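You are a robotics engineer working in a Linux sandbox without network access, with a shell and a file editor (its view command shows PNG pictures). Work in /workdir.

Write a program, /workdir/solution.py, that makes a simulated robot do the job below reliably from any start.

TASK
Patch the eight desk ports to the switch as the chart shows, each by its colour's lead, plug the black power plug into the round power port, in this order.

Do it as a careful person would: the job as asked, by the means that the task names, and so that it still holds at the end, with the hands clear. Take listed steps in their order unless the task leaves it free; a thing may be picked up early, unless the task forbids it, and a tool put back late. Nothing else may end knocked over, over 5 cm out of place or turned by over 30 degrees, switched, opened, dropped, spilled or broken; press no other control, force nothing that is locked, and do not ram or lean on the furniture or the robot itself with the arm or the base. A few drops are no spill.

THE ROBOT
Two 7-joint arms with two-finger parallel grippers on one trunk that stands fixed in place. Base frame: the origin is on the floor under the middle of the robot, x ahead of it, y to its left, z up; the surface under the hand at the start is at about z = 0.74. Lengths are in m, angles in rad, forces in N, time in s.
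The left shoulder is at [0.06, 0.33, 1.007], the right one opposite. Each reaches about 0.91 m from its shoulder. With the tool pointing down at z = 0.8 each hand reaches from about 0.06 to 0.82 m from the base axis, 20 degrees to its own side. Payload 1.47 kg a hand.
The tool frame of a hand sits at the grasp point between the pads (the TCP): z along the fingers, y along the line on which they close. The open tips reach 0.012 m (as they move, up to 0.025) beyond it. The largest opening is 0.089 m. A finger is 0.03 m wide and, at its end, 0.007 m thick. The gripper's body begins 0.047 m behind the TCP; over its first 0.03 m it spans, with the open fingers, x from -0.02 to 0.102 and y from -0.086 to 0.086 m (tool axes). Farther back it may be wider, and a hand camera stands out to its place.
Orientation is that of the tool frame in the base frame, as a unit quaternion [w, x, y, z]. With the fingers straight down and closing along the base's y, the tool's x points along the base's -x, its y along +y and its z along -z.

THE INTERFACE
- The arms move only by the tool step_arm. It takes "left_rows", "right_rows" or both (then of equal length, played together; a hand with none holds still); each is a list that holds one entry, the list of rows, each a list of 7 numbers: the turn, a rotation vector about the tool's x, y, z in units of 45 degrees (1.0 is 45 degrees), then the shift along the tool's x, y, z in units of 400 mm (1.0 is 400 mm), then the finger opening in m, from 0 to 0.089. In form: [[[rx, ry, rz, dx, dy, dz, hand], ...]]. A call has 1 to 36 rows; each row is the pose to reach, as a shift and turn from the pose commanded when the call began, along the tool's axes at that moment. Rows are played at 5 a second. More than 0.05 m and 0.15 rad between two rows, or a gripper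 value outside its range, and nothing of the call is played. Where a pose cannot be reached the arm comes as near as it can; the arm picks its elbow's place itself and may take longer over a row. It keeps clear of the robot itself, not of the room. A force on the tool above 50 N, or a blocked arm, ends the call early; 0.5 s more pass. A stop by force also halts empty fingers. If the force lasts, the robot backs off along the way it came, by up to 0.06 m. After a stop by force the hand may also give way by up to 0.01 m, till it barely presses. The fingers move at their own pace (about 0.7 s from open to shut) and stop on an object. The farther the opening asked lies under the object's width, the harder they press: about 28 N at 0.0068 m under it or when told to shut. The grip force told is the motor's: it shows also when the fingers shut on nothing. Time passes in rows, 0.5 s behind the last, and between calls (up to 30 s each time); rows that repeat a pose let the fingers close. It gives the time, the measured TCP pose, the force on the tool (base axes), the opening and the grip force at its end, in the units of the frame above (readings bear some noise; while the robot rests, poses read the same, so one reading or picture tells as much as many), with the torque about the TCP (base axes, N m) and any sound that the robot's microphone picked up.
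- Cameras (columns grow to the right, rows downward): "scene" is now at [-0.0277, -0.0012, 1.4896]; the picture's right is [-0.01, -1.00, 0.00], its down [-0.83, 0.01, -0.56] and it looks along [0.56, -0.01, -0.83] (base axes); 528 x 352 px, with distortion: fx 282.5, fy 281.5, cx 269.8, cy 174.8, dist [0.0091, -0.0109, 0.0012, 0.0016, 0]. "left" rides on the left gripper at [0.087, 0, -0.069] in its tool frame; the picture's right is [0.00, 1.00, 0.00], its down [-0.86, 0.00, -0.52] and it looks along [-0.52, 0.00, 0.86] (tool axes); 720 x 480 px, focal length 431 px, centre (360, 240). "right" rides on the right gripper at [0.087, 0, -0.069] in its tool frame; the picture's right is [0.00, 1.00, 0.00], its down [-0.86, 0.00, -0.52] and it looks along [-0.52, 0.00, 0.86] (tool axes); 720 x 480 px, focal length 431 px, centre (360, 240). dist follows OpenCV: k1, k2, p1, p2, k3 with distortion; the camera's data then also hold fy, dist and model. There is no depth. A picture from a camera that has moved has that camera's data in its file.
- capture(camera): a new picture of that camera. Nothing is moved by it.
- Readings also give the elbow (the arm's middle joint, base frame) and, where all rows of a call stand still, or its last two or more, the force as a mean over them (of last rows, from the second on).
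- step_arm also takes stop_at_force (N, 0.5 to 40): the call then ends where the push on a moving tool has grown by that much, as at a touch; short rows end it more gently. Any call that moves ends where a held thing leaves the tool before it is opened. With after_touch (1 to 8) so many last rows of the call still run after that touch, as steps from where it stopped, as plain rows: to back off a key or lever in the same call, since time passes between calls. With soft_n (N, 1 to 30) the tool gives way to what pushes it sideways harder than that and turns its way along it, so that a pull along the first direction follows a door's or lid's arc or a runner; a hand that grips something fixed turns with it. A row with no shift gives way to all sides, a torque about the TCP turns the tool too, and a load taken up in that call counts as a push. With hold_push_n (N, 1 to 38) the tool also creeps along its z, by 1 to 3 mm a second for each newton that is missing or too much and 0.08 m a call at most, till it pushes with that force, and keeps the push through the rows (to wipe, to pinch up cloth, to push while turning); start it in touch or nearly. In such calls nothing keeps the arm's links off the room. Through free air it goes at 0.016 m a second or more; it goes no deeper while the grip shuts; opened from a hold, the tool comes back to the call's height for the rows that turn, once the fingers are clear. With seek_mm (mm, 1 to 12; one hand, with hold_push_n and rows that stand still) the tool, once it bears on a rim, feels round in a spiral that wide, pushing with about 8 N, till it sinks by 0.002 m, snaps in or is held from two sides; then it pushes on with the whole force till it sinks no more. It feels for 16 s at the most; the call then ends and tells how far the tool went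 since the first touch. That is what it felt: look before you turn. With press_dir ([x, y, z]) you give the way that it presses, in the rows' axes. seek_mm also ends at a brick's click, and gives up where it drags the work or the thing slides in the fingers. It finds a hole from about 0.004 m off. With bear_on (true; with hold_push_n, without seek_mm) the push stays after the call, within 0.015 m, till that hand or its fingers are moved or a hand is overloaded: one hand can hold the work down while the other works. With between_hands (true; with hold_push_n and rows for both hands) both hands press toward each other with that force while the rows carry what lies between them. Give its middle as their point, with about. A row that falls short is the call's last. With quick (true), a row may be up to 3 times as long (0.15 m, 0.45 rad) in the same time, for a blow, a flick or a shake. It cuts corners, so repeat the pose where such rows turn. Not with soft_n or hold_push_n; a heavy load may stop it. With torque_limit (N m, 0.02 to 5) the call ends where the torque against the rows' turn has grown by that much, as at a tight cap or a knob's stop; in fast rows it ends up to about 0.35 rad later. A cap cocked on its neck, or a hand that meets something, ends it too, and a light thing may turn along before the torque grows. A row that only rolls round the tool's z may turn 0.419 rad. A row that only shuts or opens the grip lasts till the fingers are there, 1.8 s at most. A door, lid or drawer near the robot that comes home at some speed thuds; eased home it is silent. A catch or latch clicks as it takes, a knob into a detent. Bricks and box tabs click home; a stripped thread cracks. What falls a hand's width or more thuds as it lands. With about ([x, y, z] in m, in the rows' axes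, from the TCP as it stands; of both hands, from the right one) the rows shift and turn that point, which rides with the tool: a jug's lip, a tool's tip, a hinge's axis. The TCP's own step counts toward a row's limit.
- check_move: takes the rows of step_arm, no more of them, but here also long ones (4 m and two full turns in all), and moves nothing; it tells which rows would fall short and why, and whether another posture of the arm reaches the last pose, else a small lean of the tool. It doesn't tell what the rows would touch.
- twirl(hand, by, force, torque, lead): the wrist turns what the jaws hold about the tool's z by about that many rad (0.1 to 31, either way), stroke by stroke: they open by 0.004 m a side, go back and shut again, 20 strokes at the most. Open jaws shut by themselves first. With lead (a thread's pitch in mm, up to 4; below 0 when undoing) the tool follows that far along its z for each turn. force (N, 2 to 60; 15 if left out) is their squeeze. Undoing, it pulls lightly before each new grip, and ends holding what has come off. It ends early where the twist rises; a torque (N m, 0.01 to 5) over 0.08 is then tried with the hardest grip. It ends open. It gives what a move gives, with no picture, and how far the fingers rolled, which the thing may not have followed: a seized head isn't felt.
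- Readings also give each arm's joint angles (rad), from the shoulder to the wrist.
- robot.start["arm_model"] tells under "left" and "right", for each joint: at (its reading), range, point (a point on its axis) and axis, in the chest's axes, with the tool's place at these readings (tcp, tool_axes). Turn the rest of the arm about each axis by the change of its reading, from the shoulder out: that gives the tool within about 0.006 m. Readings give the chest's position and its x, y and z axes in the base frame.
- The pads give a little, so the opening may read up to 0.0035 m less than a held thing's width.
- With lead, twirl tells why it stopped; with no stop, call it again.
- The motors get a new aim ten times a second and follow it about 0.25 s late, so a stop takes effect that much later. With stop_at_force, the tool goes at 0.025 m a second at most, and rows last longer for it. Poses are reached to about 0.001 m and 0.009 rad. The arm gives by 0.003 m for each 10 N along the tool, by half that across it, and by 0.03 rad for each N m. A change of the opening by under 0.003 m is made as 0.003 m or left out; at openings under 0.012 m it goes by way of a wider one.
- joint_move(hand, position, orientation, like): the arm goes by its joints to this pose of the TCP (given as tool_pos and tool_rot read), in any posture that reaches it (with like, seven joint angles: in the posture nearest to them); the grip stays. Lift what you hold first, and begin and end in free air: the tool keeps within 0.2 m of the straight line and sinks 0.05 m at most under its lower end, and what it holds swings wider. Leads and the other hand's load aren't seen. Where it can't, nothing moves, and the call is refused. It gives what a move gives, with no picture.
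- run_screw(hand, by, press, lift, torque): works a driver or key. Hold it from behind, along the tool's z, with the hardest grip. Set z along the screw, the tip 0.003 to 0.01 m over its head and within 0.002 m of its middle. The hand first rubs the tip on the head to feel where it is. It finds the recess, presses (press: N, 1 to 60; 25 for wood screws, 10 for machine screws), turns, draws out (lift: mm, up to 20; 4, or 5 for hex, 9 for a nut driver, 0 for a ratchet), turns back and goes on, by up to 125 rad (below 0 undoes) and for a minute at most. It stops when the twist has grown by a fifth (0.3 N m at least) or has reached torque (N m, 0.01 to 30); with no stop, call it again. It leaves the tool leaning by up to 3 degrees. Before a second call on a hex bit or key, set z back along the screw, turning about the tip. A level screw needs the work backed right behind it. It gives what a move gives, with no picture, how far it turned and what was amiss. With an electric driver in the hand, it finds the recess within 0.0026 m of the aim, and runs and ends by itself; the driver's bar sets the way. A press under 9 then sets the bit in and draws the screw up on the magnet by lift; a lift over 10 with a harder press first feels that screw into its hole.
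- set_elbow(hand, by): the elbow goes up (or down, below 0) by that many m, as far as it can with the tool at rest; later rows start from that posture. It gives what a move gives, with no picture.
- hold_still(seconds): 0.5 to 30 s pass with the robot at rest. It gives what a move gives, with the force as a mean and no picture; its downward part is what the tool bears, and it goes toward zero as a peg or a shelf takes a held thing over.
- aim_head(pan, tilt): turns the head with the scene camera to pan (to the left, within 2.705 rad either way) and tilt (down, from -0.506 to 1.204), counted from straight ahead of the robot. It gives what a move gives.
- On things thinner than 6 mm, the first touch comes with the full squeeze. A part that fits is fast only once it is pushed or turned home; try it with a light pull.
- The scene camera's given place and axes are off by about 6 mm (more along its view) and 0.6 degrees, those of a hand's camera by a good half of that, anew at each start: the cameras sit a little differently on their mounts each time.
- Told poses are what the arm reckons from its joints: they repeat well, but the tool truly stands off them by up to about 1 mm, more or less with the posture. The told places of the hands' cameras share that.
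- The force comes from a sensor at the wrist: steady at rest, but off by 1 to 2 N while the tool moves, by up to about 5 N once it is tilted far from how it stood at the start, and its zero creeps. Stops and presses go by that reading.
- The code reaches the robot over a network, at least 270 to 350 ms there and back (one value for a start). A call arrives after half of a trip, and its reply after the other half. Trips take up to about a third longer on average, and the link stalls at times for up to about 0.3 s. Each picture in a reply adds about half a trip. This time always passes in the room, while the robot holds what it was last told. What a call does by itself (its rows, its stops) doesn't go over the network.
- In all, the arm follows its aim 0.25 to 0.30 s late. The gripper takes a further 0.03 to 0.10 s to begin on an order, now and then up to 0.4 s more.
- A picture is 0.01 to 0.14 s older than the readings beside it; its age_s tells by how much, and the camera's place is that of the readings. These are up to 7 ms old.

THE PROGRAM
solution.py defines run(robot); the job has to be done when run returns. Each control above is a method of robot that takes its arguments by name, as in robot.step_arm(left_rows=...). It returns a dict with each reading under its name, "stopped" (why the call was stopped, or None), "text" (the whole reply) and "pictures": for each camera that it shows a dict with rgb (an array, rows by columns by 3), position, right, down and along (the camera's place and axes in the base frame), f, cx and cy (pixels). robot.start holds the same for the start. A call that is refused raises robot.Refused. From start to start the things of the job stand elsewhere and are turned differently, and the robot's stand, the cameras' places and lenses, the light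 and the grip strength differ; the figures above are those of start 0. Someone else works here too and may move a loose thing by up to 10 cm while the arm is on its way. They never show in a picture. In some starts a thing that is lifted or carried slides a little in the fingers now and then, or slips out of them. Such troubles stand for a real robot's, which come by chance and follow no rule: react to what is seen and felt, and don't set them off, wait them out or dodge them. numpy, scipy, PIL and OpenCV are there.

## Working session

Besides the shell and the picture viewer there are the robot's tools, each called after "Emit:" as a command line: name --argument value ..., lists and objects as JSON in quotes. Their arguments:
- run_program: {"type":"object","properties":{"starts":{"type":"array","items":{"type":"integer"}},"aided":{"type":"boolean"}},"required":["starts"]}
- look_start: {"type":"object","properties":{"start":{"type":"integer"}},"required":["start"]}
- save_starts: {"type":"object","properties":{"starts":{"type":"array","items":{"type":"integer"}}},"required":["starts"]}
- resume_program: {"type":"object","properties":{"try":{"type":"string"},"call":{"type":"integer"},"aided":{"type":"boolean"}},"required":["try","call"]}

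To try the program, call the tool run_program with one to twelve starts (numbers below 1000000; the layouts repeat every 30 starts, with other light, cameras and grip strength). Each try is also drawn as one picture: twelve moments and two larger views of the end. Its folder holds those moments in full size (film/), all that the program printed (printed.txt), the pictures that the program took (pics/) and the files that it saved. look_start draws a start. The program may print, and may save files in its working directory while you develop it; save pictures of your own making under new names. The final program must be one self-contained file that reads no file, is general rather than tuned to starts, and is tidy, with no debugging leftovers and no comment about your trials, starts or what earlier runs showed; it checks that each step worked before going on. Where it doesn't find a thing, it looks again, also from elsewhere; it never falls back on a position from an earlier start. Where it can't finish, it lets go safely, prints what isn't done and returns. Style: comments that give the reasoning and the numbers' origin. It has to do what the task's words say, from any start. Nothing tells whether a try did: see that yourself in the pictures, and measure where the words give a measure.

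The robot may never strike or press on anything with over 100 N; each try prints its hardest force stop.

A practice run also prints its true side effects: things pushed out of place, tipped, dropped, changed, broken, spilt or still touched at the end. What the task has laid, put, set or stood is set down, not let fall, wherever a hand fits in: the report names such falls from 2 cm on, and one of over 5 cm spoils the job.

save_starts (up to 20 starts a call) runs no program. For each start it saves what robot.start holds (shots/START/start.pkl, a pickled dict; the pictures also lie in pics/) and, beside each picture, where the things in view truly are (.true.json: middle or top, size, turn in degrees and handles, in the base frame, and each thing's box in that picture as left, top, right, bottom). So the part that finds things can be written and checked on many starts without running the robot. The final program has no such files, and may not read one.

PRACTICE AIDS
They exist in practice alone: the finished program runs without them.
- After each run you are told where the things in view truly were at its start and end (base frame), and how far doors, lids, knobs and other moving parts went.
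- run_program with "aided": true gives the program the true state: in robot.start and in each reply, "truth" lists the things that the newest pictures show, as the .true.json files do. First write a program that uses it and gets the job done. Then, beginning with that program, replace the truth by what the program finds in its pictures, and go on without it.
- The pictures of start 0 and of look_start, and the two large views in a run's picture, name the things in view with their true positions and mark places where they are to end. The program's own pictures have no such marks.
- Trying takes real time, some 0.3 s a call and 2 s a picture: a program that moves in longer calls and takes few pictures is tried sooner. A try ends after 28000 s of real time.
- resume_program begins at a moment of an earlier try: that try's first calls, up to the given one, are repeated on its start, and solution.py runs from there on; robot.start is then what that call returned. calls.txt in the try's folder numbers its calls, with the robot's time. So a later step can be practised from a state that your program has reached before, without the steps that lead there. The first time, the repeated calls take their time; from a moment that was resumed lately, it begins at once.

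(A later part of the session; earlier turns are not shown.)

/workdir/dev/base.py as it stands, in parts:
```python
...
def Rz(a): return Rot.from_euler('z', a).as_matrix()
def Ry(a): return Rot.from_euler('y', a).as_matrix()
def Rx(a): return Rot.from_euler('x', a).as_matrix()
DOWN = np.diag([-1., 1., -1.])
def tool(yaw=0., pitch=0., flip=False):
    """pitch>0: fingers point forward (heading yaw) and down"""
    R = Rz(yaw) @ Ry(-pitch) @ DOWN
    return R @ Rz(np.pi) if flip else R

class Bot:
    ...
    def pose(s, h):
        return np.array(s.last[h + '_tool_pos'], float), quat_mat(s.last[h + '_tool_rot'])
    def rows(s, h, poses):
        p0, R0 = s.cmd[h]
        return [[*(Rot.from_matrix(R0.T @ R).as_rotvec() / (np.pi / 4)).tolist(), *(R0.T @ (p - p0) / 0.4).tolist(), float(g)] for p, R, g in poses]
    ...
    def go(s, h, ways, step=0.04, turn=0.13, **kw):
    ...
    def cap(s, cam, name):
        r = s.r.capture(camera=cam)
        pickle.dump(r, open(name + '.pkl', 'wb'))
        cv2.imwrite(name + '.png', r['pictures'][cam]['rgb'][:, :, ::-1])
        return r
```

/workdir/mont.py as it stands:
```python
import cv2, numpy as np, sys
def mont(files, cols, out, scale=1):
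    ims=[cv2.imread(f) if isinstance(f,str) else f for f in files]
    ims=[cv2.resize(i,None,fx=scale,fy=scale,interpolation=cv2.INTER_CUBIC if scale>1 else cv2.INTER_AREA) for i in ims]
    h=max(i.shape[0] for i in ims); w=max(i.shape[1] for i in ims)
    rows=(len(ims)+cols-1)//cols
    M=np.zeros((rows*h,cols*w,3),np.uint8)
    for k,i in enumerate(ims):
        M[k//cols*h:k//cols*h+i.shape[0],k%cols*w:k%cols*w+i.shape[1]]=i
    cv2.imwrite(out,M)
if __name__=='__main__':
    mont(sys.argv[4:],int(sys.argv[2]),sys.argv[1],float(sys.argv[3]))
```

View /workdir/v/a.png

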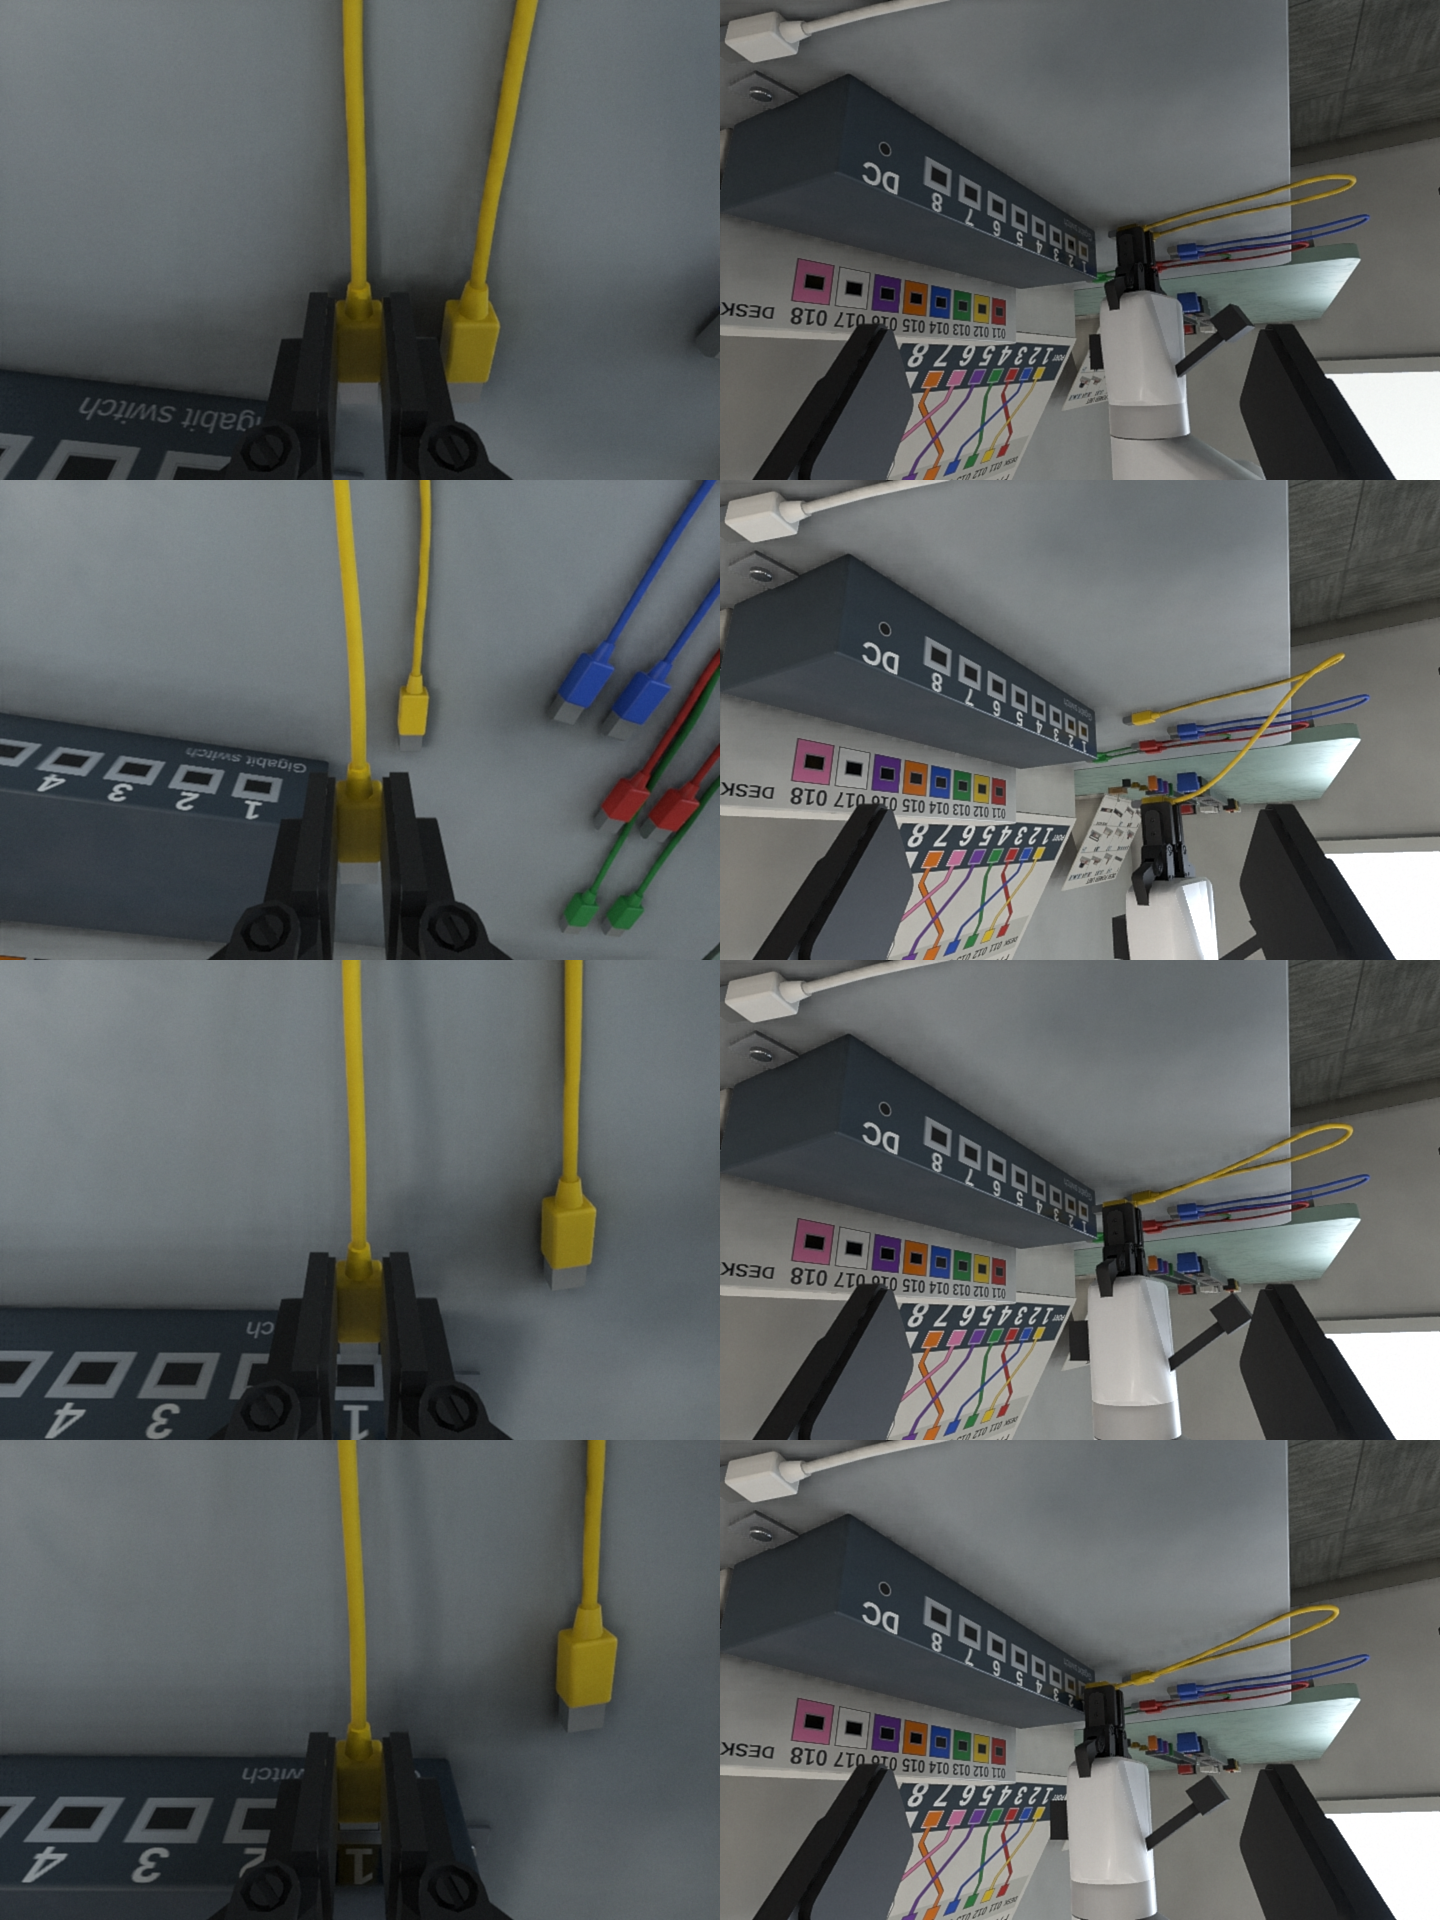

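```bash
cd /workdir; cat runs/005_start0/calls.txt; cat > dev/e3.py <<'E'
def run(robot):
    b = Bot(robot)
    b.grip['left'] = 0.0
    h = np.radians(0.7); d = np.array([np.cos(h), np.sin(h), 0])
    p0, R = b.pose('left')
    def st(x):
        b.last = robot.step_arm(left_rows=[b.rows('left', [(p0 + x * d, R, 0.0)] * 3)])
        b.cmd['left'] = (p0 + x * d, R)
        extra = {k: v for k, v in b.last.items() if not k.startswith(('left', 'right', 'chest', 'head', 'text', 'clock'))}
        print(f"{x*1000:5.1f}", ((b.pose('left')[0] - p0) * 1000).round(1), b.last['left_contact_force'], b.last['left_torque'], b.last['left_gripper_width'], extra)
    for x in list(np.arange(0.004, 0.036, 0.0015)):
        st(x)
        if b.last['left_contact_force'][0] < -36: break
    b.cap('left', 'a1')
    for x in list(np.arange(x, 0.004, -0.0015)):
        st(x)
    b.cap('left', 'a2')
E
cat dev/base.py dev/e3.py > solution.py
```

```text
1 3.0 s step_arm
2 5.5 s step_arm
3 5.8 s capture
4 6.4 s capture
5 9.7 s step_arm
6 10.7 s step_arm
7 12.4 s step_arm
8 12.8 s capture
9 13.3 s capture
10 15.7 s step_arm
11 16.1 s capture
12 16.7 s capture
13 18.9 s step_arm
14 19.3 s capture
15 19.8 s capture
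16 23.3 s step_arm
17 23.7 s capture
18 24.2 s capture
```

Emit:
resume_program --try "005_start0" --call 13

```text
start 0: the program ran to its end; ended at 85 s after 45 calls; force stops 0; side effects: net yellow lead b is still touched; picture: runs/006_start0/film.png
truly, at the start (base frame, m): red patch lead middle [0.423, 0.407, 0.743]; red plug middle [0.546, 0.416, 0.746], turned -93.0 degrees; red plug middle [0.545, 0.383, 0.746], turned -94.0 degrees; yellow patch lead middle [0.391, 0.204, 0.742]; yellow plug middle [0.508, 0.243, 0.746], turned -79.0 degrees; yellow plug middle [0.514, 0.211, 0.746], turned -79.0 degrees; green patch lead middle [0.524, 0.417, 0.743]; green plug middle [0.644, 0.438, 0.746], turned -89.0 degrees; green plug middle [0.648, 0.405, 0.746], turned -88.0 degrees; blue patch lead middle [0.356, 0.356, 0.74]; blue plug middle [0.479, 0.356, 0.746], turned -97.0 degrees; blue plug middle [0.475, 0.324, 0.746], turned -97.0 degrees; orange patch lead middle [0.51, -0.211, 0.743]; orange plug middle [0.632, -0.229, 0.746], turned -106.0 degrees; orange plug middle [0.623, -0.261, 0.746], turned -106.0 degrees; purple patch lead middle [0.536, -0.459, 0.743]
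truly, at the end (base frame, m): red patch lead middle [0.423, 0.407, 0.743]; red plug middle [0.546, 0.416, 0.746], turned -93.0 degrees; red plug middle [0.545, 0.383, 0.746], turned -94.0 degrees; yellow patch lead middle [0.398, 0.183, 0.748]; yellow plug middle [0.511, 0.244, 0.746], turned -73.0 degrees; yellow plug middle [0.522, 0.171, 0.773], turned -89.0 degrees; green patch lead middle [0.524, 0.417, 0.743]; green plug middle [0.644, 0.438, 0.746], turned -89.0 degrees; green plug middle [0.648, 0.405, 0.746], turned -88.0 degrees; blue patch lead middle [0.356, 0.356, 0.74]; blue plug middle [0.479, 0.356, 0.746], turned -97.0 degrees; blue plug middle [0.475, 0.324, 0.746], turned -97.0 degrees; orange patch lead middle [0.51, -0.211, 0.743]; white patch lead middle [0.434, -0.128, 0.743]; white plug middle [0.557, -0.141, 0.746], turned -104.0 degrees; white plug middle [0.549, -0.173, 0.746], turned -104.0 degrees
 None, 'pictures': {}}
 32.5 [24.1 -0.7  0. ] [-19.8, 0.7, 8.3] [-0.03, 0.22, -0.11] 0.0136 {'stopped': None, 'pictures': {}}
 34.0 [24.1 -0.7  0. ] [-22.1, 0.9, 9.5] [-0.03, 0.26, -0.09] 0.0136 {'stopped': None, 'pictures': {}}
 35.5 [24.3 -0.7 -0.1] [-24.2, 1.3, 10.3] [-0.05, 0.33, -0.08] 0.0136 {'stopped': None, 'pictures': {}}
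 35.5 [24.4 -0.7 -0.2] [-24.1, 1.0, 10.0] [-0.03, 0.3, -0.08] 0.0136 {'stopped': None, 'pictures': {}}
 34.0 [24.3 -0.7 -0.3] [-21.4, 0.6, 7.6] [-0.03, 0.28, -0.09] 0.0136 {'stopped': None, 'pictures': {}}
 32.5 [24.3 -0.7 -0.3] [-19.1, 0.1, 6.4] [-0.03, 0.25, -0.1] 0.0136 {'stopped': None, 'pictures': {}}
 31.0 [24.2 -0.7 -0.4] [-14.8, -0.4, 4.2] [-0.07, 0.21, -0.09] 0.0136 {'stopped': None, 'pictures': {}}
 29.5 [24.2 -0.7 -0.4] [-12.3, -0.9, 3.3] [-0.04, 0.28, -0.11] 0.0136 {'stopped': None, 'pictures': {}}
 28.0 [24.1 -0.6 -0.4] [-8.4, -1.4, 1.1] [-0.05, 0.27, -0.12] 0.0136 {'stopped': None, 'pictures': {}}
 26.5 [24.1 -0.6 -0.5] [-6.5, -1.6, 0.1] [-0.08, 0.25, -0.12] 0.0136 {'stopped': None, 'pictures': {}}
 25.0 [23.9 -0.6 -0.6] [-2.2, -2.0, -2.0] [-0.11, 0.21, -0.13] 0.0136 {'stopped': None, 'pictures': {}}
 23.5 [23.8 -0.6 -0.6] [0.1, -2.4, -3.0] [-0.12, 0.14, -0.12] 0.0136 {'stopped': None, 'pictures': {}}
 22.0 [23.5 -0.7 -0.5] [4.6, -3.2, -5.1] [-0.11, 0.07, -0.14] 0.0136 {'stopped': None, 'pictures': {}}
 20.5 [23.4 -0.7 -0.6] [6.6, -3.4, -5.8] [-0.12, 0.01, -0.13] 0.0136 {'stopped': None, 'pictures': {}}
 19.0 [23.2 -0.7 -0.7] [10.6, -4.0, -8.0] [-0.1, -0.01, -0.13] 0.0136 {'stopped': None, 'pictures': {}}
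 17.5 [23.1 -0.7 -0.8] [12.7, -4.2, -9.1] [-0.11, -0.04, -0.13] 0.0136 {'stopped': None, 'pictures': {}}
 16.0 [23.  -0.7 -0.8] [14.6, -4.5, -10.0] [-0.1, -0.08, -0.14] 0.0136 {'stopped': None, 'pictures': {}}
 14.5 [20.4 -0.4 -0.8] [12.2, -4.0, -8.4] [-0.12, -0.07, -0.13] 0.0136 {'stopped': None, 'pictures': {}}
 13.0 [15.  -0.6 -0.8] [4.4, -3.0, -4.7] [-0.1, 0.03, -0.09] 0.0136 {'stopped': None, 'pictures': {}}
 11.5 [12.1 -0.2  1. ] [0.0, -1.9, 0.2] [-0.06, 0.0, -0.06] 0.0136 {'stopped': None, 'heard': 'pop', 'pictures': {}}
 10.0 [10.3  0.3  0.4] [0.0, 0.2, -0.3] [-0.02, 0.0, 0.01] 0.0136 {'stopped': None, 'pictures': {}}
  8.5 [8.3 0.1 0.4] [0.0, 0.2, -0.2] [-0.03, -0.01, 0.01] 0.0136 {'stopped': None, 'pictures': {}}
  7.0 [7.4 0.4 0.5] [0.2, 0.2, 0.0] [-0.03, 0.02, -0.01] 0.0136 {'stopped': None, 'pictures': {}}
  5.5 [5.7 0.3 0.4] [0.0, 0.1, -0.1] [-0.02, 0.01, 0.0] 0.0136 {'stopped': None, 'pictures': {}}
```

```bash
cd /workdir; head -24 runs/006_start0/printed.txt
```

```text
  4.0 [ 3.6 -0.1  0.1] [-0.1, -0.1, 0.1] [0.0, -0.02, 0.0] 0.0136 {'stopped': None, 'pictures': {}}
  5.5 [ 5.4 -0.1  0.2] [0.1, 0.1, -0.1] [-0.02, 0.01, 0.0] 0.0136 {'stopped': None, 'pictures': {}}
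  7.0 [ 6.4 -0.3  0.1] [0.0, 0.3, 0.2] [-0.04, -0.01, 0.0] 0.0136 {'stopped': None, 'pictures': {}}
  8.5 [ 9.  -0.2  0.2] [0.0, 0.2, -0.1] [-0.04, -0.01, 0.0] 0.0136 {'stopped': None, 'pictures': {}}
 10.0 [ 9.8 -0.3  0.2] [-0.1, 0.3, 0.0] [-0.05, -0.01, 0.0] 0.0136 {'stopped': None, 'pictures': {}}
 11.5 [11.2 -0.4  0.1] [-0.3, 0.3, -0.1] [-0.05, -0.04, 0.0] 0.0136 {'stopped': None, 'pictures': {}}
 13.0 [12.6 -0.5 -0.5] [-1.3, -0.9, -1.0] [-0.05, 0.03, -0.03] 0.0136 {'stopped': None, 'pictures': {}}
 14.5 [13.4 -0.5 -0.1] [-3.6, -1.5, 0.3] [-0.12, 0.06, -0.05] 0.0136 {'stopped': None, 'pictures': {}}
 16.0 [14.6 -0.7 -0.3] [-4.4, -1.3, 0.7] [-0.12, 0.12, -0.05] 0.0136 {'stopped': None, 'pictures': {}}
 17.5 [16.1 -0.7 -0.3] [-4.2, -1.3, 0.3] [-0.11, 0.07, -0.05] 0.0136 {'stopped': None, 'pictures': {}}
 19.0 [17.2 -0.8 -0.2] [-5.3, -1.3, 1.1] [-0.08, 0.1, -0.04] 0.0136 {'stopped': None, 'pictures': {}}
 20.5 [17.6 -0.8 -0.2] [-6.4, -1.2, 1.7] [-0.08, 0.12, -0.05] 0.0136 {'stopped': None, 'pictures': {}}
 22.0 [18.2 -0.8 -0.1] [-8.4, -1.2, 2.9] [-0.05, 0.13, -0.04] 0.0136 {'stopped': None, 'pictures': {}}
 23.5 [19.1 -0.6  0. ] [-10.2, -1.0, 3.8] [-0.06, 0.14, -0.04] 0.0136 {'stopped': None, 'pictures': {}}
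 25.0 [21.  -0.7 -0.4] [-9.2, -1.2, 2.8] [-0.09, 0.13, -0.04] 0.0136 {'stopped': None, 'pictures': {}}
 26.5 [21.3 -0.7 -0.3] [-12.0, -0.6, 4.5] [-0.1, 0.18, -0.02] 0.0136 {'stopped': None, 'pictures': {}}
 28.0 [23.7 -0.7  0. ] [-10.5, -1.0, 3.2] [-0.08, 0.19, -0.03] 0.0136 {'stopped': None, 'heard': 'snap', 'pictures': {}}
 29.5 [23.9 -0.7  0. ] [-14.2, 0.0, 5.2] [-0.06, 0.14, -0.08] 0.0136 {'stopped': None, 'pictures': {}}
 31.0 [23.9 -0.7  0. ] [-16.1, 0.2, 6.2] [-0.04, 0.16, -0.1] 0.0136 {'stopped': None, 'pictures': {}}
 32.5 [24.1 -0.7  0. ] [-19.8, 0.7, 8.3] [-0.03, 0.22, -0.11] 0.0136 {'stopped': None, 'pictures': {}}
 34.0 [24.1 -0.7  0. ] [-22.1, 0.9, 9.5] [-0.03, 0.26, -0.09] 0.0136 {'stopped': None, 'pictures': {}}
 35.5 [24.3 -0.7 -0.1] [-24.2, 1.3, 10.3] [-0.05, 0.33, -0.08] 0.0136 {'stopped': None, 'pictures': {}}
 35.5 [24.4 -0.7 -0.2] [-24.1, 1.0, 10.0] [-0.03, 0.3, -0.08] 0.0136 {'stopped': None, 'pictures': {}}
 34.0 [24.3 -0.7 -0.3] [-21.4, 0.6, 7.6] [-0.03, 0.28, -0.09] 0.0136 {'stopped': None, 'pictures': {}}
```

```bash
cd /workdir; cat > dev/e3.py <<'E'
def run(robot):
    b = Bot(robot)
    b.grip['left'] = 0.0
    h = np.radians(0.7); d = np.array([np.cos(h), np.sin(h), 0])
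    p0, R = b.pose('left')
    p0 = p0 + [0, -0.0006, -0.0002]
    def mv(ps, **kw):
        b.last = robot.step_arm(left_rows=[b.rows('left', [(p, R, 0.0) for p in ps])], **kw)
        b.cmd['left'] = (ps[-1], R)
    def show(tag):
        print(tag, ((b.pose('left')[0] - p0) * 1000).round(1), b.last['left_contact_force'], b.last['left_torque'], b.last['left_gripper_width'], b.last.get('heard'), b.last['stopped'], b.last['clock'])
    b.cap('left', 'a0')
    for off in [(0,0),(1,0),(-1,0),(2,0),(-2,0),(3,0),(-3,0),(0,1),(0,-1),(0,2),(0,-2),(0,3),(0,-3)]:
        o = p0 + np.array([0, *off]) / 1000
        mv([o + 0.006 * d] * 3); show(f'{off} pre')
        mv([o + x * d for x in (0.008, 0.010, 0.012, 0.014, 0.016, 0.018, 0.018, 0.018)]); show('    in ')
        mv([o + 0.006 * d] * 2)
    b.cap('left', 'a1')
    for off in [(3,0),(0,3),(-2,-3)]:
        o = p0 + np.array([0, *off]) / 1000
        mv([o + 0.010 * d] * 3); show(f'{off} pre')
        mv([o + 0.010 * d] * 3, hold_push_n=20, seek_mm=5, press_dir=(R.T @ d).tolist()); show('   seek')
        print(b.last['text'].split('clock')[0], {k: v for k, v in b.last.items() if not k.startswith(('left', 'right', 'chest', 'head', 'text', 'clock'))})
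        b.cap('left', 'a%d%d' % off)
        b.cmd['left'] = b.pose('left')
        q = b.cmd['left'][0]
        mv([q - x * d for x in np.arange(0.003, 0.026, 0.003)]); show('   out')
E
cat dev/base.py dev/e3.py > solution.py
```

```text
(no output)
```

Emit:
resume_program --try "005_start0" --call 13

```text
start 0: the program ran to its end; ended at 129 s after 53 calls; force stops 0; side effects: net yellow lead b is still touched; picture: runs/007_start0/film.png
truly, at the start (base frame, m): red patch lead middle [0.423, 0.407, 0.743]; red plug middle [0.546, 0.416, 0.746], turned -93.0 degrees; red plug middle [0.545, 0.383, 0.746], turned -94.0 degrees; yellow patch lead middle [0.391, 0.204, 0.742]; yellow plug middle [0.508, 0.243, 0.746], turned -79.0 degrees; yellow plug middle [0.514, 0.211, 0.746], turned -79.0 degrees; green patch lead middle [0.524, 0.417, 0.743]; green plug middle [0.644, 0.438, 0.746], turned -89.0 degrees; green plug middle [0.648, 0.405, 0.746], turned -88.0 degrees; blue patch lead middle [0.356, 0.356, 0.74]; blue plug middle [0.479, 0.356, 0.746], turned -97.0 degrees; blue plug middle [0.475, 0.324, 0.746], turned -97.0 degrees; orange patch lead middle [0.51, -0.211, 0.743]; orange plug middle [0.632, -0.229, 0.746], turned -106.0 degrees; orange plug middle [0.623, -0.261, 0.746], turned -106.0 degrees; purple patch lead middle [0.536, -0.459, 0.743]
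truly, at the end (base frame, m): red patch lead middle [0.423, 0.407, 0.743]; red plug middle [0.546, 0.416, 0.746], turned -93.0 degrees; red plug middle [0.545, 0.383, 0.746], turned -94.0 degrees; yellow patch lead middle [0.39, 0.181, 0.747]; yellow plug middle [0.507, 0.243, 0.746], turned -68.0 degrees; yellow plug middle [0.509, 0.166, 0.774], turned -89.0 degrees; green patch lead middle [0.524, 0.417, 0.743]; green plug middle [0.644, 0.438, 0.746], turned -89.0 degrees; green plug middle [0.648, 0.405, 0.746], turned -88.0 degrees; blue patch lead middle [0.356, 0.356, 0.74]; blue plug middle [0.479, 0.356, 0.746], turned -97.0 degrees; blue plug middle [0.475, 0.324, 0.746], turned -97.0 degrees; orange patch lead middle [0.51, -0.211, 0.743]; white patch lead middle [0.434, -0.128, 0.743]; white plug middle [0.557, -0.141, 0.746], turned -104.0 degrees; white plug middle [0.549, -0.173, 0.746], turned -104.0 degrees
01, -0.01, -0.01] 0.0136 None None 79.4
    in  [15.2 -0.1  1.6] [-5.5, -1.0, -1.5] [-0.04, 0.18, -0.04] 0.0136 None None 81.8
(0, -3) pre [ 5.7  0.1 -3. ] [0.0, 0.3, 0.0] [-0.06, 0.0, 0.01] 0.0136 None None 84.6
    in  [11.1 -0.4 -4.1] [-13.0, 0.9, 4.3] [-0.08, 0.21, -0.05] 0.0136 None None 87.2
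(3, 0) pre [10.1  3.3  0.1] [0.0, 0.2, 0.0] [-0.04, 0.0, 0.01] 0.0136 None None 90.4
   seek [18.9 -1.2  2.3] [-0.7, -0.4, -1.2] [0.01, -0.07, 0.02] 0.0136 None stopped in row 3 (left hand): it sank and bears again, or is held from two sides; the commanded pose is now the measured one 96.3
 {'stopped': 'stopped in row 3 (left hand): it sank and bears again, or is held from two sides; the commanded pose is now the measured one', 'the left tool went since the first touch': [0.0076, -0.0043, 0.003], 'stopped in row 3 (left hand)': 'it sank and bears again, or is held from two sides; the commanded pose is now the measured one', 'pictures': {}}
   out [-5.1 -1.1  2. ] [0.1, 0.2, 0.0] [-0.04, 0.01, 0.0] 0.0136 None None 99.4
(0, 3) pre [10.2  0.5  3.2] [-0.1, 0.3, -0.2] [-0.04, -0.01, 0.0] 0.0136 None None 100.9
   seek [19.9  0.3  2.5] [-1.1, 0.7, -0.7] [-0.14, -0.1, 0.05] 0.0136 None stopped in row 3 (left hand): it sank and bears again, or is held from two sides; the commanded pose is now the measured one 108.8
 {'stopped': 'stopped in row 3 (left hand): it sank and bears again, or is held from two sides; the commanded pose is now the measured one', 'the left tool went since the first touch': [0.0046, 0.0004, 0.0004], 'stopped in row 3 (left hand)': 'it sank and bears again, or is held from two sides; the commanded pose is now the measured one', 'pictures': {}}
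   out [-4.1  0.   2.5] [0.1, 0.3, -0.1] [-0.03, 0.01, -0.01] 0.0136 None None 111.8
(-2, -3) pre [10.2 -2.1 -2.9] [0.0, 0.3, -0.1] [-0.05, 0.0, 0.0] 0.0136 None None 113.3
   seek [16.6 -3.7  2.8] [-1.6, 0.6, -0.3] [-0.05, -0.01, 0.04] 0.0136 None stopped in row 3 (left hand): it sank and bears again, or is held from two sides; the commanded pose is now the measured one 125.9
 {'stopped': 'stopped in row 3 (left hand): it sank and bears again, or is held from two sides; the commanded pose is now the measured one', 'the left tool went since the first touch': [0.0052, -0.0011, 0.0069], 'stopped in row 3 (left hand)': 'it sank and bears again, or is held from two sides; the commanded pose is now the measured one', 'pictures': {}}
   out [-6.5 -4.   2.3] [0.1, 0.3, 0.0] [-0.05, 0.0, 0.01] 0.0136 None None 128.8
```

```bash
cd /workdir; cat runs/007_start0/printed.txt
```

```text
(0, 0) pre [5.6 0.4 0.4] [0.0, 0.1, 0.0] [-0.01, 0.0, 0.0] 0.0136 None None 21.0
    in  [16.4 -0.2 -0.1] [-3.8, -0.5, 1.3] [-0.07, 0.06, -0.02] 0.0136 None None 23.4
(1, 0) pre [6.1 0.9 0.1] [0.1, 0.2, -0.2] [-0.03, 0.01, 0.0] 0.0136 None None 26.3
    in  [16.1 -0.3  0. ] [-3.8, -0.6, 1.5] [-0.08, 0.03, -0.02] 0.0136 None None 28.9
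(-1, 0) pre [ 6.2 -1.  -0.3] [0.1, 0.1, 0.0] [-0.02, 0.02, 0.01] 0.0136 None None 31.7
    in  [16.4 -0.6 -0.1] [-4.1, 1.3, 1.8] [-0.03, 0.0, 0.03] 0.0136 None None 34.1
(2, 0) pre [ 6.   1.6 -0.1] [0.2, 0.2, -0.1] [-0.02, 0.02, 0.01] 0.0136 None None 36.9
    in  [11.1  1.8 -1. ] [-13.4, 1.1, 4.1] [-0.01, 0.19, 0.09] 0.0136 None None 39.4
(-2, 0) pre [ 5.8 -2.3 -0.4] [-0.1, 0.3, 0.1] [-0.04, -0.02, 0.01] 0.0136 None None 42.2
    in  [16.9 -0.8  0. ] [-4.0, 1.8, 1.9] [0.03, 0.07, 0.04] 0.0136 None None 44.7
(3, 0) pre [ 6.1  3.2 -0.2] [0.0, 0.3, 0.1] [-0.03, -0.02, -0.01] 0.0136 None None 47.5
    in  [10.8  2.8 -1.1] [-13.2, 0.7, 4.2] [-0.04, 0.17, 0.06] 0.0136 None None 50.0
(-3, 0) pre [ 5.9 -2.7  0. ] [-0.1, 0.2, -0.1] [-0.03, -0.01, 0.01] 0.0136 None None 52.8
    in  [11.  -3.  -1.2] [-13.1, 1.5, 3.9] [-0.05, 0.23, -0.03] 0.0136 None None 55.3
(0, 1) pre [ 6.  -0.1  1.5] [0.2, 0.3, 0.0] [-0.04, 0.02, 0.0] 0.0136 None None 58.1
    in  [15.3 -0.2  0.5] [-4.2, 0.2, -0.1] [-0.04, 0.13, 0.0] 0.0136 None None 60.6
(0, -1) pre [ 5.3  0.  -0.7] [0.1, 0.1, -0.1] [-0.02, 0.01, 0.0] 0.0136 None None 63.5
    in  [16.7 -0.2  0.1] [-3.5, 0.0, 3.2] [-0.03, 0.0, 0.0] 0.0136 None None 66.0
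(0, 2) pre [ 5.5 -0.1  2.4] [0.1, 0.3, -0.2] [-0.03, 0.02, 0.0] 0.0136 None None 68.9
    in  [16.1 -0.3  0.7] [-4.0, -0.2, -0.9] [-0.11, 0.12, -0.03] 0.0136 None None 71.4
(0, -2) pre [ 5.7  0.  -2.1] [0.1, 0.1, 0.2] [-0.01, 0.01, 0.01] 0.0136 None None 74.1
    in  [12.4 -0.3 -1. ] [-12.8, 1.7, 6.6] [-0.01, 0.19, -0.01] 0.0136 None None 76.6
(0, 3) pre [5.7 0.2 3.2] [0.0, 0.1, -0.3] [-0.01, -0.01, -0.01] 0.0136 None None 79.4
    in  [15.2 -0.1  1.6] [-5.5, -1.0, -1.5] [-0.04, 0.18, -0.04] 0.0136 None None 81.8
(0, -3) pre [ 5.7  0.1 -3. ] [0.0, 0.3, 0.0] [-0.06, 0.0, 0.01] 0.0136 None None 84.6
    in  [11.1 -0.4 -4.1] [-13.0, 0.9, 4.3] [-0.08, 0.21, -0.05] 0.0136 None None 87.2
(3, 0) pre [10.1  3.3  0.1] [0.0, 0.2, 0.0] [-0.04, 0.0, 0.01] 0.0136 None None 90.4
   seek [18.9 -1.2  2.3] [-0.7, -0.4, -1.2] [0.01, -0.07, 0.02] 0.0136 None stopped in row 3 (left hand): it sank and bears again, or is held from two sides; the commanded pose is now the measured one 96.3
 {'stopped': 'stopped in row 3 (left hand): it sank and bears again, or is held from two sides; the commanded pose is now the measured one', 'the left tool went since the first touch': [0.0076, -0.0043, 0.003], 'stopped in row 3 (left hand)': 'it sank and bears again, or is held from two sides; the commanded pose is now the measured one', 'pictures': {}}
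   out [-5.1 -1.1  2. ] [0.1, 0.2, 0.0] [-0.04, 0.01, 0.0] 0.0136 None None 99.4
(0, 3) pre [10.2  0.5  3.2] [-0.1, 0.3, -0.2] [-0.04, -0.01, 0.0] 0.0136 None None 100.9
   seek [19.9  0.3  2.5] [-1.1, 0.7, -0.7] [-0.14, -0.1, 0.05] 0.0136 None stopped in row 3 (left hand): it sank and bears again, or is held from two sides; the commanded pose is now the measured one 108.8
 {'stopped': 'stopped in row 3 (left hand): it sank and bears again, or is held from two sides; the commanded pose is now the measured one', 'the left tool went since the first touch': [0.0046, 0.0004, 0.0004], 'stopped in row 3 (left hand)': 'it sank and bears again, or is held from two sides; the commanded pose is now the measured one', 'pictures': {}}
   out [-4.1  0.   2.5] [0.1, 0.3, -0.1] [-0.03, 0.01, -0.01] 0.0136 None None 111.8
(-2, -3) pre [10.2 -2.1 -2.9] [0.0, 0.3, -0.1] [-0.05, 0.0, 0.0] 0.0136 None None 113.3
   seek [16.6 -3.7  2.8] [-1.6, 0.6, -0.3] [-0.05, -0.01, 0.04] 0.0136 None stopped in row 3 (left hand): it sank and bears again, or is held from two sides; the commanded pose is now the measured one 125.9
 {'stopped': 'stopped in row 3 (left hand): it sank and bears again, or is held from two sides; the commanded pose is now the measured one', 'the left tool went since the first touch': [0.0052, -0.0011, 0.0069], 'stopped in row 3 (left hand)': 'it sank and bears again, or is held from two sides; the commanded pose is now the measured one', 'pictures': {}}
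   out [-6.5 -4.   2.3] [0.1, 0.3, 0.0] [-0.05, 0.0, 0.01] 0.0136 None None 128.8
```

```bash
cd /workdir; python3 - <<'E'
import cv2
from mont import mont
R='runs/007_start0/'
mont([cv2.imread(R+n+'.png')[240:480,280:440] for n in ['a0','a1','a30','a03','a-2-3']]+[cv2.imread('runs/006_start0/a1.png')[240:480,280:440]],3,'v/a.png',3)
E
```

```text
(no output)
```

View /workdir/v/a.png

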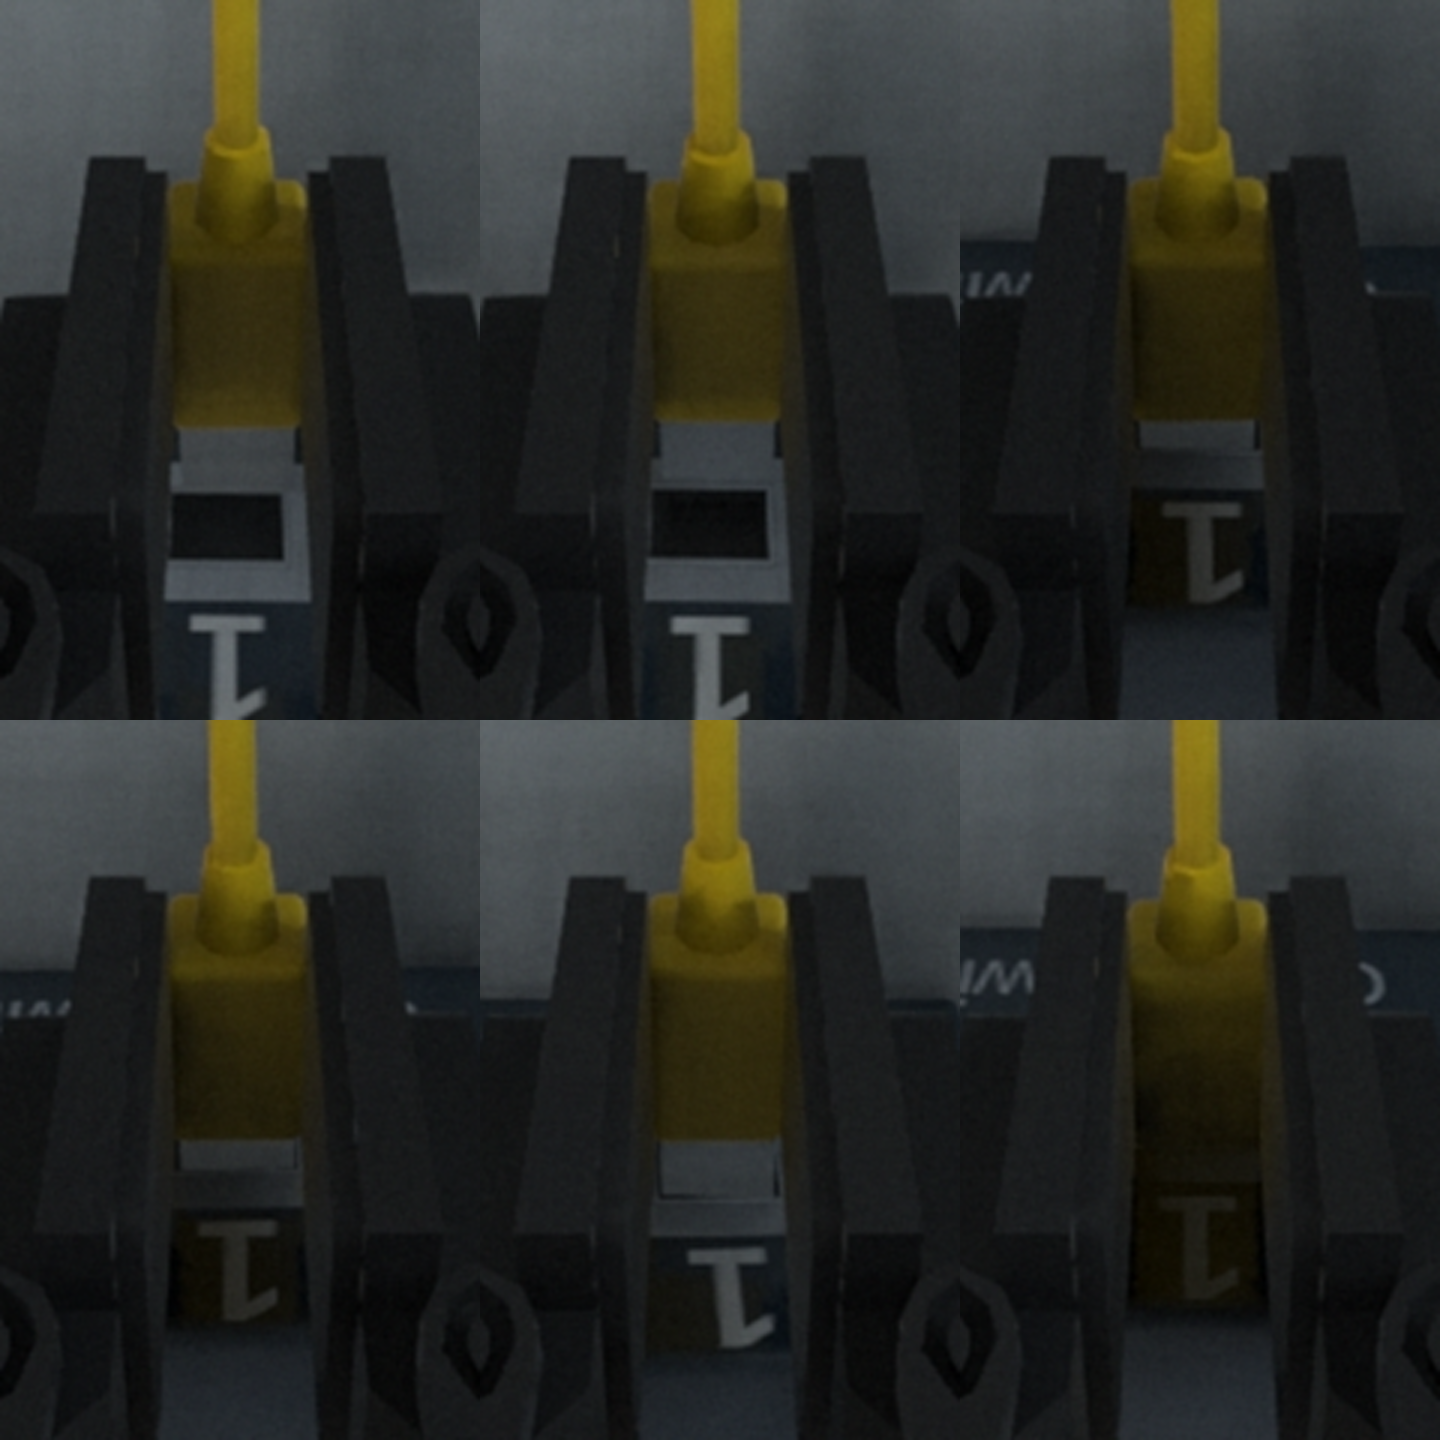

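```bash
cd /workdir; cat > dev/e4.py <<'E'
def run(robot):
    b = Bot(robot)
    b.grip['left'] = 0.0
    b.go('right', [([0.40, -0.10, 0.95], Rz(np.radians(20)) @ Ry(-0.3) @ DOWN, None), ([0.42, 0.0, 0.88], Rz(np.radians(45)) @ Ry(-0.75) @ DOWN, None)])
    b.go('left', [([0.47, 0.16, 0.87], tool(0), None)])
    b.cap('right', 'b1')
    b.go('left', [([0.47, 0.16, 0.87], tool(np.radians(45)), None)])
    b.cap('right', 'b2')
    b.go('left', [([0.47, 0.16, 0.87], tool(np.radians(135)), None)])
    b.cap('right', 'b3')
    b.go('left', [([0.47, 0.16, 0.87], tool(0), None), ([0.47, 0.12, 0.87], Rx(-1.3) @ tool(0), None)])
    b.cap('right', 'b4'); b.cap('scene', 's4')
    b.go('left', [([0.47, 0.16, 0.87], tool(0), None), ([0.45, 0.2, 0.80], Rx(-0.9) @ tool(0), None)])
    b.cap('right', 'b5'); b.cap('left', 'a5')
E
cat dev/base.py dev/e4.py > solution.py
```

```text
(no output)
```

Emit:
resume_program --try "005_start0" --call 10

```text
start 0: the program ran to its end; ended at 43 s after 13 calls; force stops 0; side effects: net yellow lead b is still touched; picture: runs/008_start0/film.png
truly, at the start (base frame, m): red patch lead middle [0.423, 0.407, 0.743]; red plug middle [0.546, 0.416, 0.746], turned -93.0 degrees; red plug middle [0.545, 0.383, 0.746], turned -94.0 degrees; yellow patch lead middle [0.391, 0.204, 0.742]; yellow plug middle [0.508, 0.243, 0.746], turned -79.0 degrees; yellow plug middle [0.514, 0.211, 0.746], turned -79.0 degrees; green patch lead middle [0.524, 0.417, 0.743]; green plug middle [0.644, 0.438, 0.746], turned -89.0 degrees; green plug middle [0.648, 0.405, 0.746], turned -88.0 degrees; blue patch lead middle [0.356, 0.356, 0.74]; blue plug middle [0.479, 0.356, 0.746], turned -97.0 degrees; blue plug middle [0.475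, 0.324, 0.746], turned -97.0 degrees; orange patch lead middle [0.51, -0.211, 0.743]; orange plug middle [0.632, -0.229, 0.746], turned -106.0 degrees; orange plug middle [0.623, -0.261, 0.746], turned -106.0 degrees; purple patch lead middle [0.536, -0.459, 0.743]
truly, at the end (base frame, m): red patch lead middle [0.423, 0.407, 0.743]; yellow patch lead middle [0.352, 0.169, 0.747]; yellow plug middle [0.48, 0.189, 0.746], turned -80.0 degrees; yellow plug middle [0.458, 0.18, 0.784], turned -90.0 degrees; green patch lead middle [0.524, 0.417, 0.743]; green plug middle [0.644, 0.438, 0.746], turned -89.0 degrees; green plug middle [0.648, 0.405, 0.746], turned -88.0 degrees; blue patch lead middle [0.356, 0.356, 0.74]; blue plug middle [0.479, 0.356, 0.746], turned -97.0 degrees; blue plug middle [0.475, 0.324, 0.746], turned -97.0 degrees; orange patch lead middle [0.51, -0.211, 0.743]; orange plug middle [0.623, -0.261, 0.746], turned -106.0 degrees; purple patch lead middle [0.536, -0.459, 0.743]; purple plug middle [0.646, -0.403, 0.746], turned -71.0 degrees; purple plug middle [0.656, -0.434, 0.746], turned -71.0 degrees; white patch lead middle [0.434, -0.128, 0.743]
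go right t=19.0 p=[4.200e-01 6.000e-04 8.798e-01] err=0.0006 0.0061 F=[0.1, -0.8, -0.6] w=0.0887 stop=None pics=[] q=[2.206, -1.23, -1.518, 2.548, -2.021, 0.88, -2.005]
go left t=20.3 p=[0.4697 0.1596 0.8697] err=0.0006 0.0020 F=[0.2, -0.1, -0.1] w=0.0136 stop=None pics=[] q=[0.625, 0.049, -0.23, 2.286, 0.014, 0.806, -2.758]
go left t=23.1 p=[0.4699 0.1598 0.8695] err=0.0005 0.0021 F=[0.1, 0.3, -0.1] w=0.0136 stop=None pics=[] q=[0.628, 0.051, -0.236, 2.285, 0.014, 0.806, -1.97]
go left t=27.1 p=[0.4701 0.1596 0.8698] err=0.0005 0.0021 F=[0.0, 0.3, 0.0] w=0.0136 stop=None pics=[] q=[0.637, 0.052, -0.246, 2.281, 0.017, 0.813, -0.407]
go left t=35.9 p=[0.4701 0.1189 0.8701] err=0.0011 0.0058 F=[1.1, -0.3, 0.1] w=0.0136 stop=None pics=[] q=[-1.431, 1.698, 1.326, 2.41, -0.654, 0.592, -2.85]
go left t=41.3 p=[0.4503 0.1996 0.8005] err=0.0007 0.0050 F=[0.6, -0.3, -0.4] w=0.0136 stop=None pics=[] q=[-1.536, 1.386, 1.292, 2.461, -0.791, 0.665, -2.78]
```

```bash
cd /workdir; R=runs/008_start0; grep -E '^go|stop' $R/printed.txt | cut -c1-220; python3 mont.py v/a.png 2 1 $R/{b1,b2,b3,b4,b5,a5}.png
```

```text
go right t=19.0 p=[4.200e-01 6.000e-04 8.798e-01] err=0.0006 0.0061 F=[0.1, -0.8, -0.6] w=0.0887 stop=None pics=[] q=[2.206, -1.23, -1.518, 2.548, -2.021, 0.88, -2.005]
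go left t=20.3 p=[0.4697 0.1596 0.8697] err=0.0006 0.0020 F=[0.2, -0.1, -0.1] w=0.0136 stop=None pics=[] q=[0.625, 0.049, -0.23, 2.286, 0.014, 0.806, -2.758]
go left t=23.1 p=[0.4699 0.1598 0.8695] err=0.0005 0.0021 F=[0.1, 0.3, -0.1] w=0.0136 stop=None pics=[] q=[0.628, 0.051, -0.236, 2.285, 0.014, 0.806, -1.97]
go left t=27.1 p=[0.4701 0.1596 0.8698] err=0.0005 0.0021 F=[0.0, 0.3, 0.0] w=0.0136 stop=None pics=[] q=[0.637, 0.052, -0.246, 2.281, 0.017, 0.813, -0.407]
go left t=35.9 p=[0.4701 0.1189 0.8701] err=0.0011 0.0058 F=[1.1, -0.3, 0.1] w=0.0136 stop=None pics=[] q=[-1.431, 1.698, 1.326, 2.41, -0.654, 0.592, -2.85]
go left t=41.3 p=[0.4503 0.1996 0.8005] err=0.0007 0.0050 F=[0.6, -0.3, -0.4] w=0.0136 stop=None pics=[] q=[-1.536, 1.386, 1.292, 2.461, -0.791, 0.665, -2.78]
```

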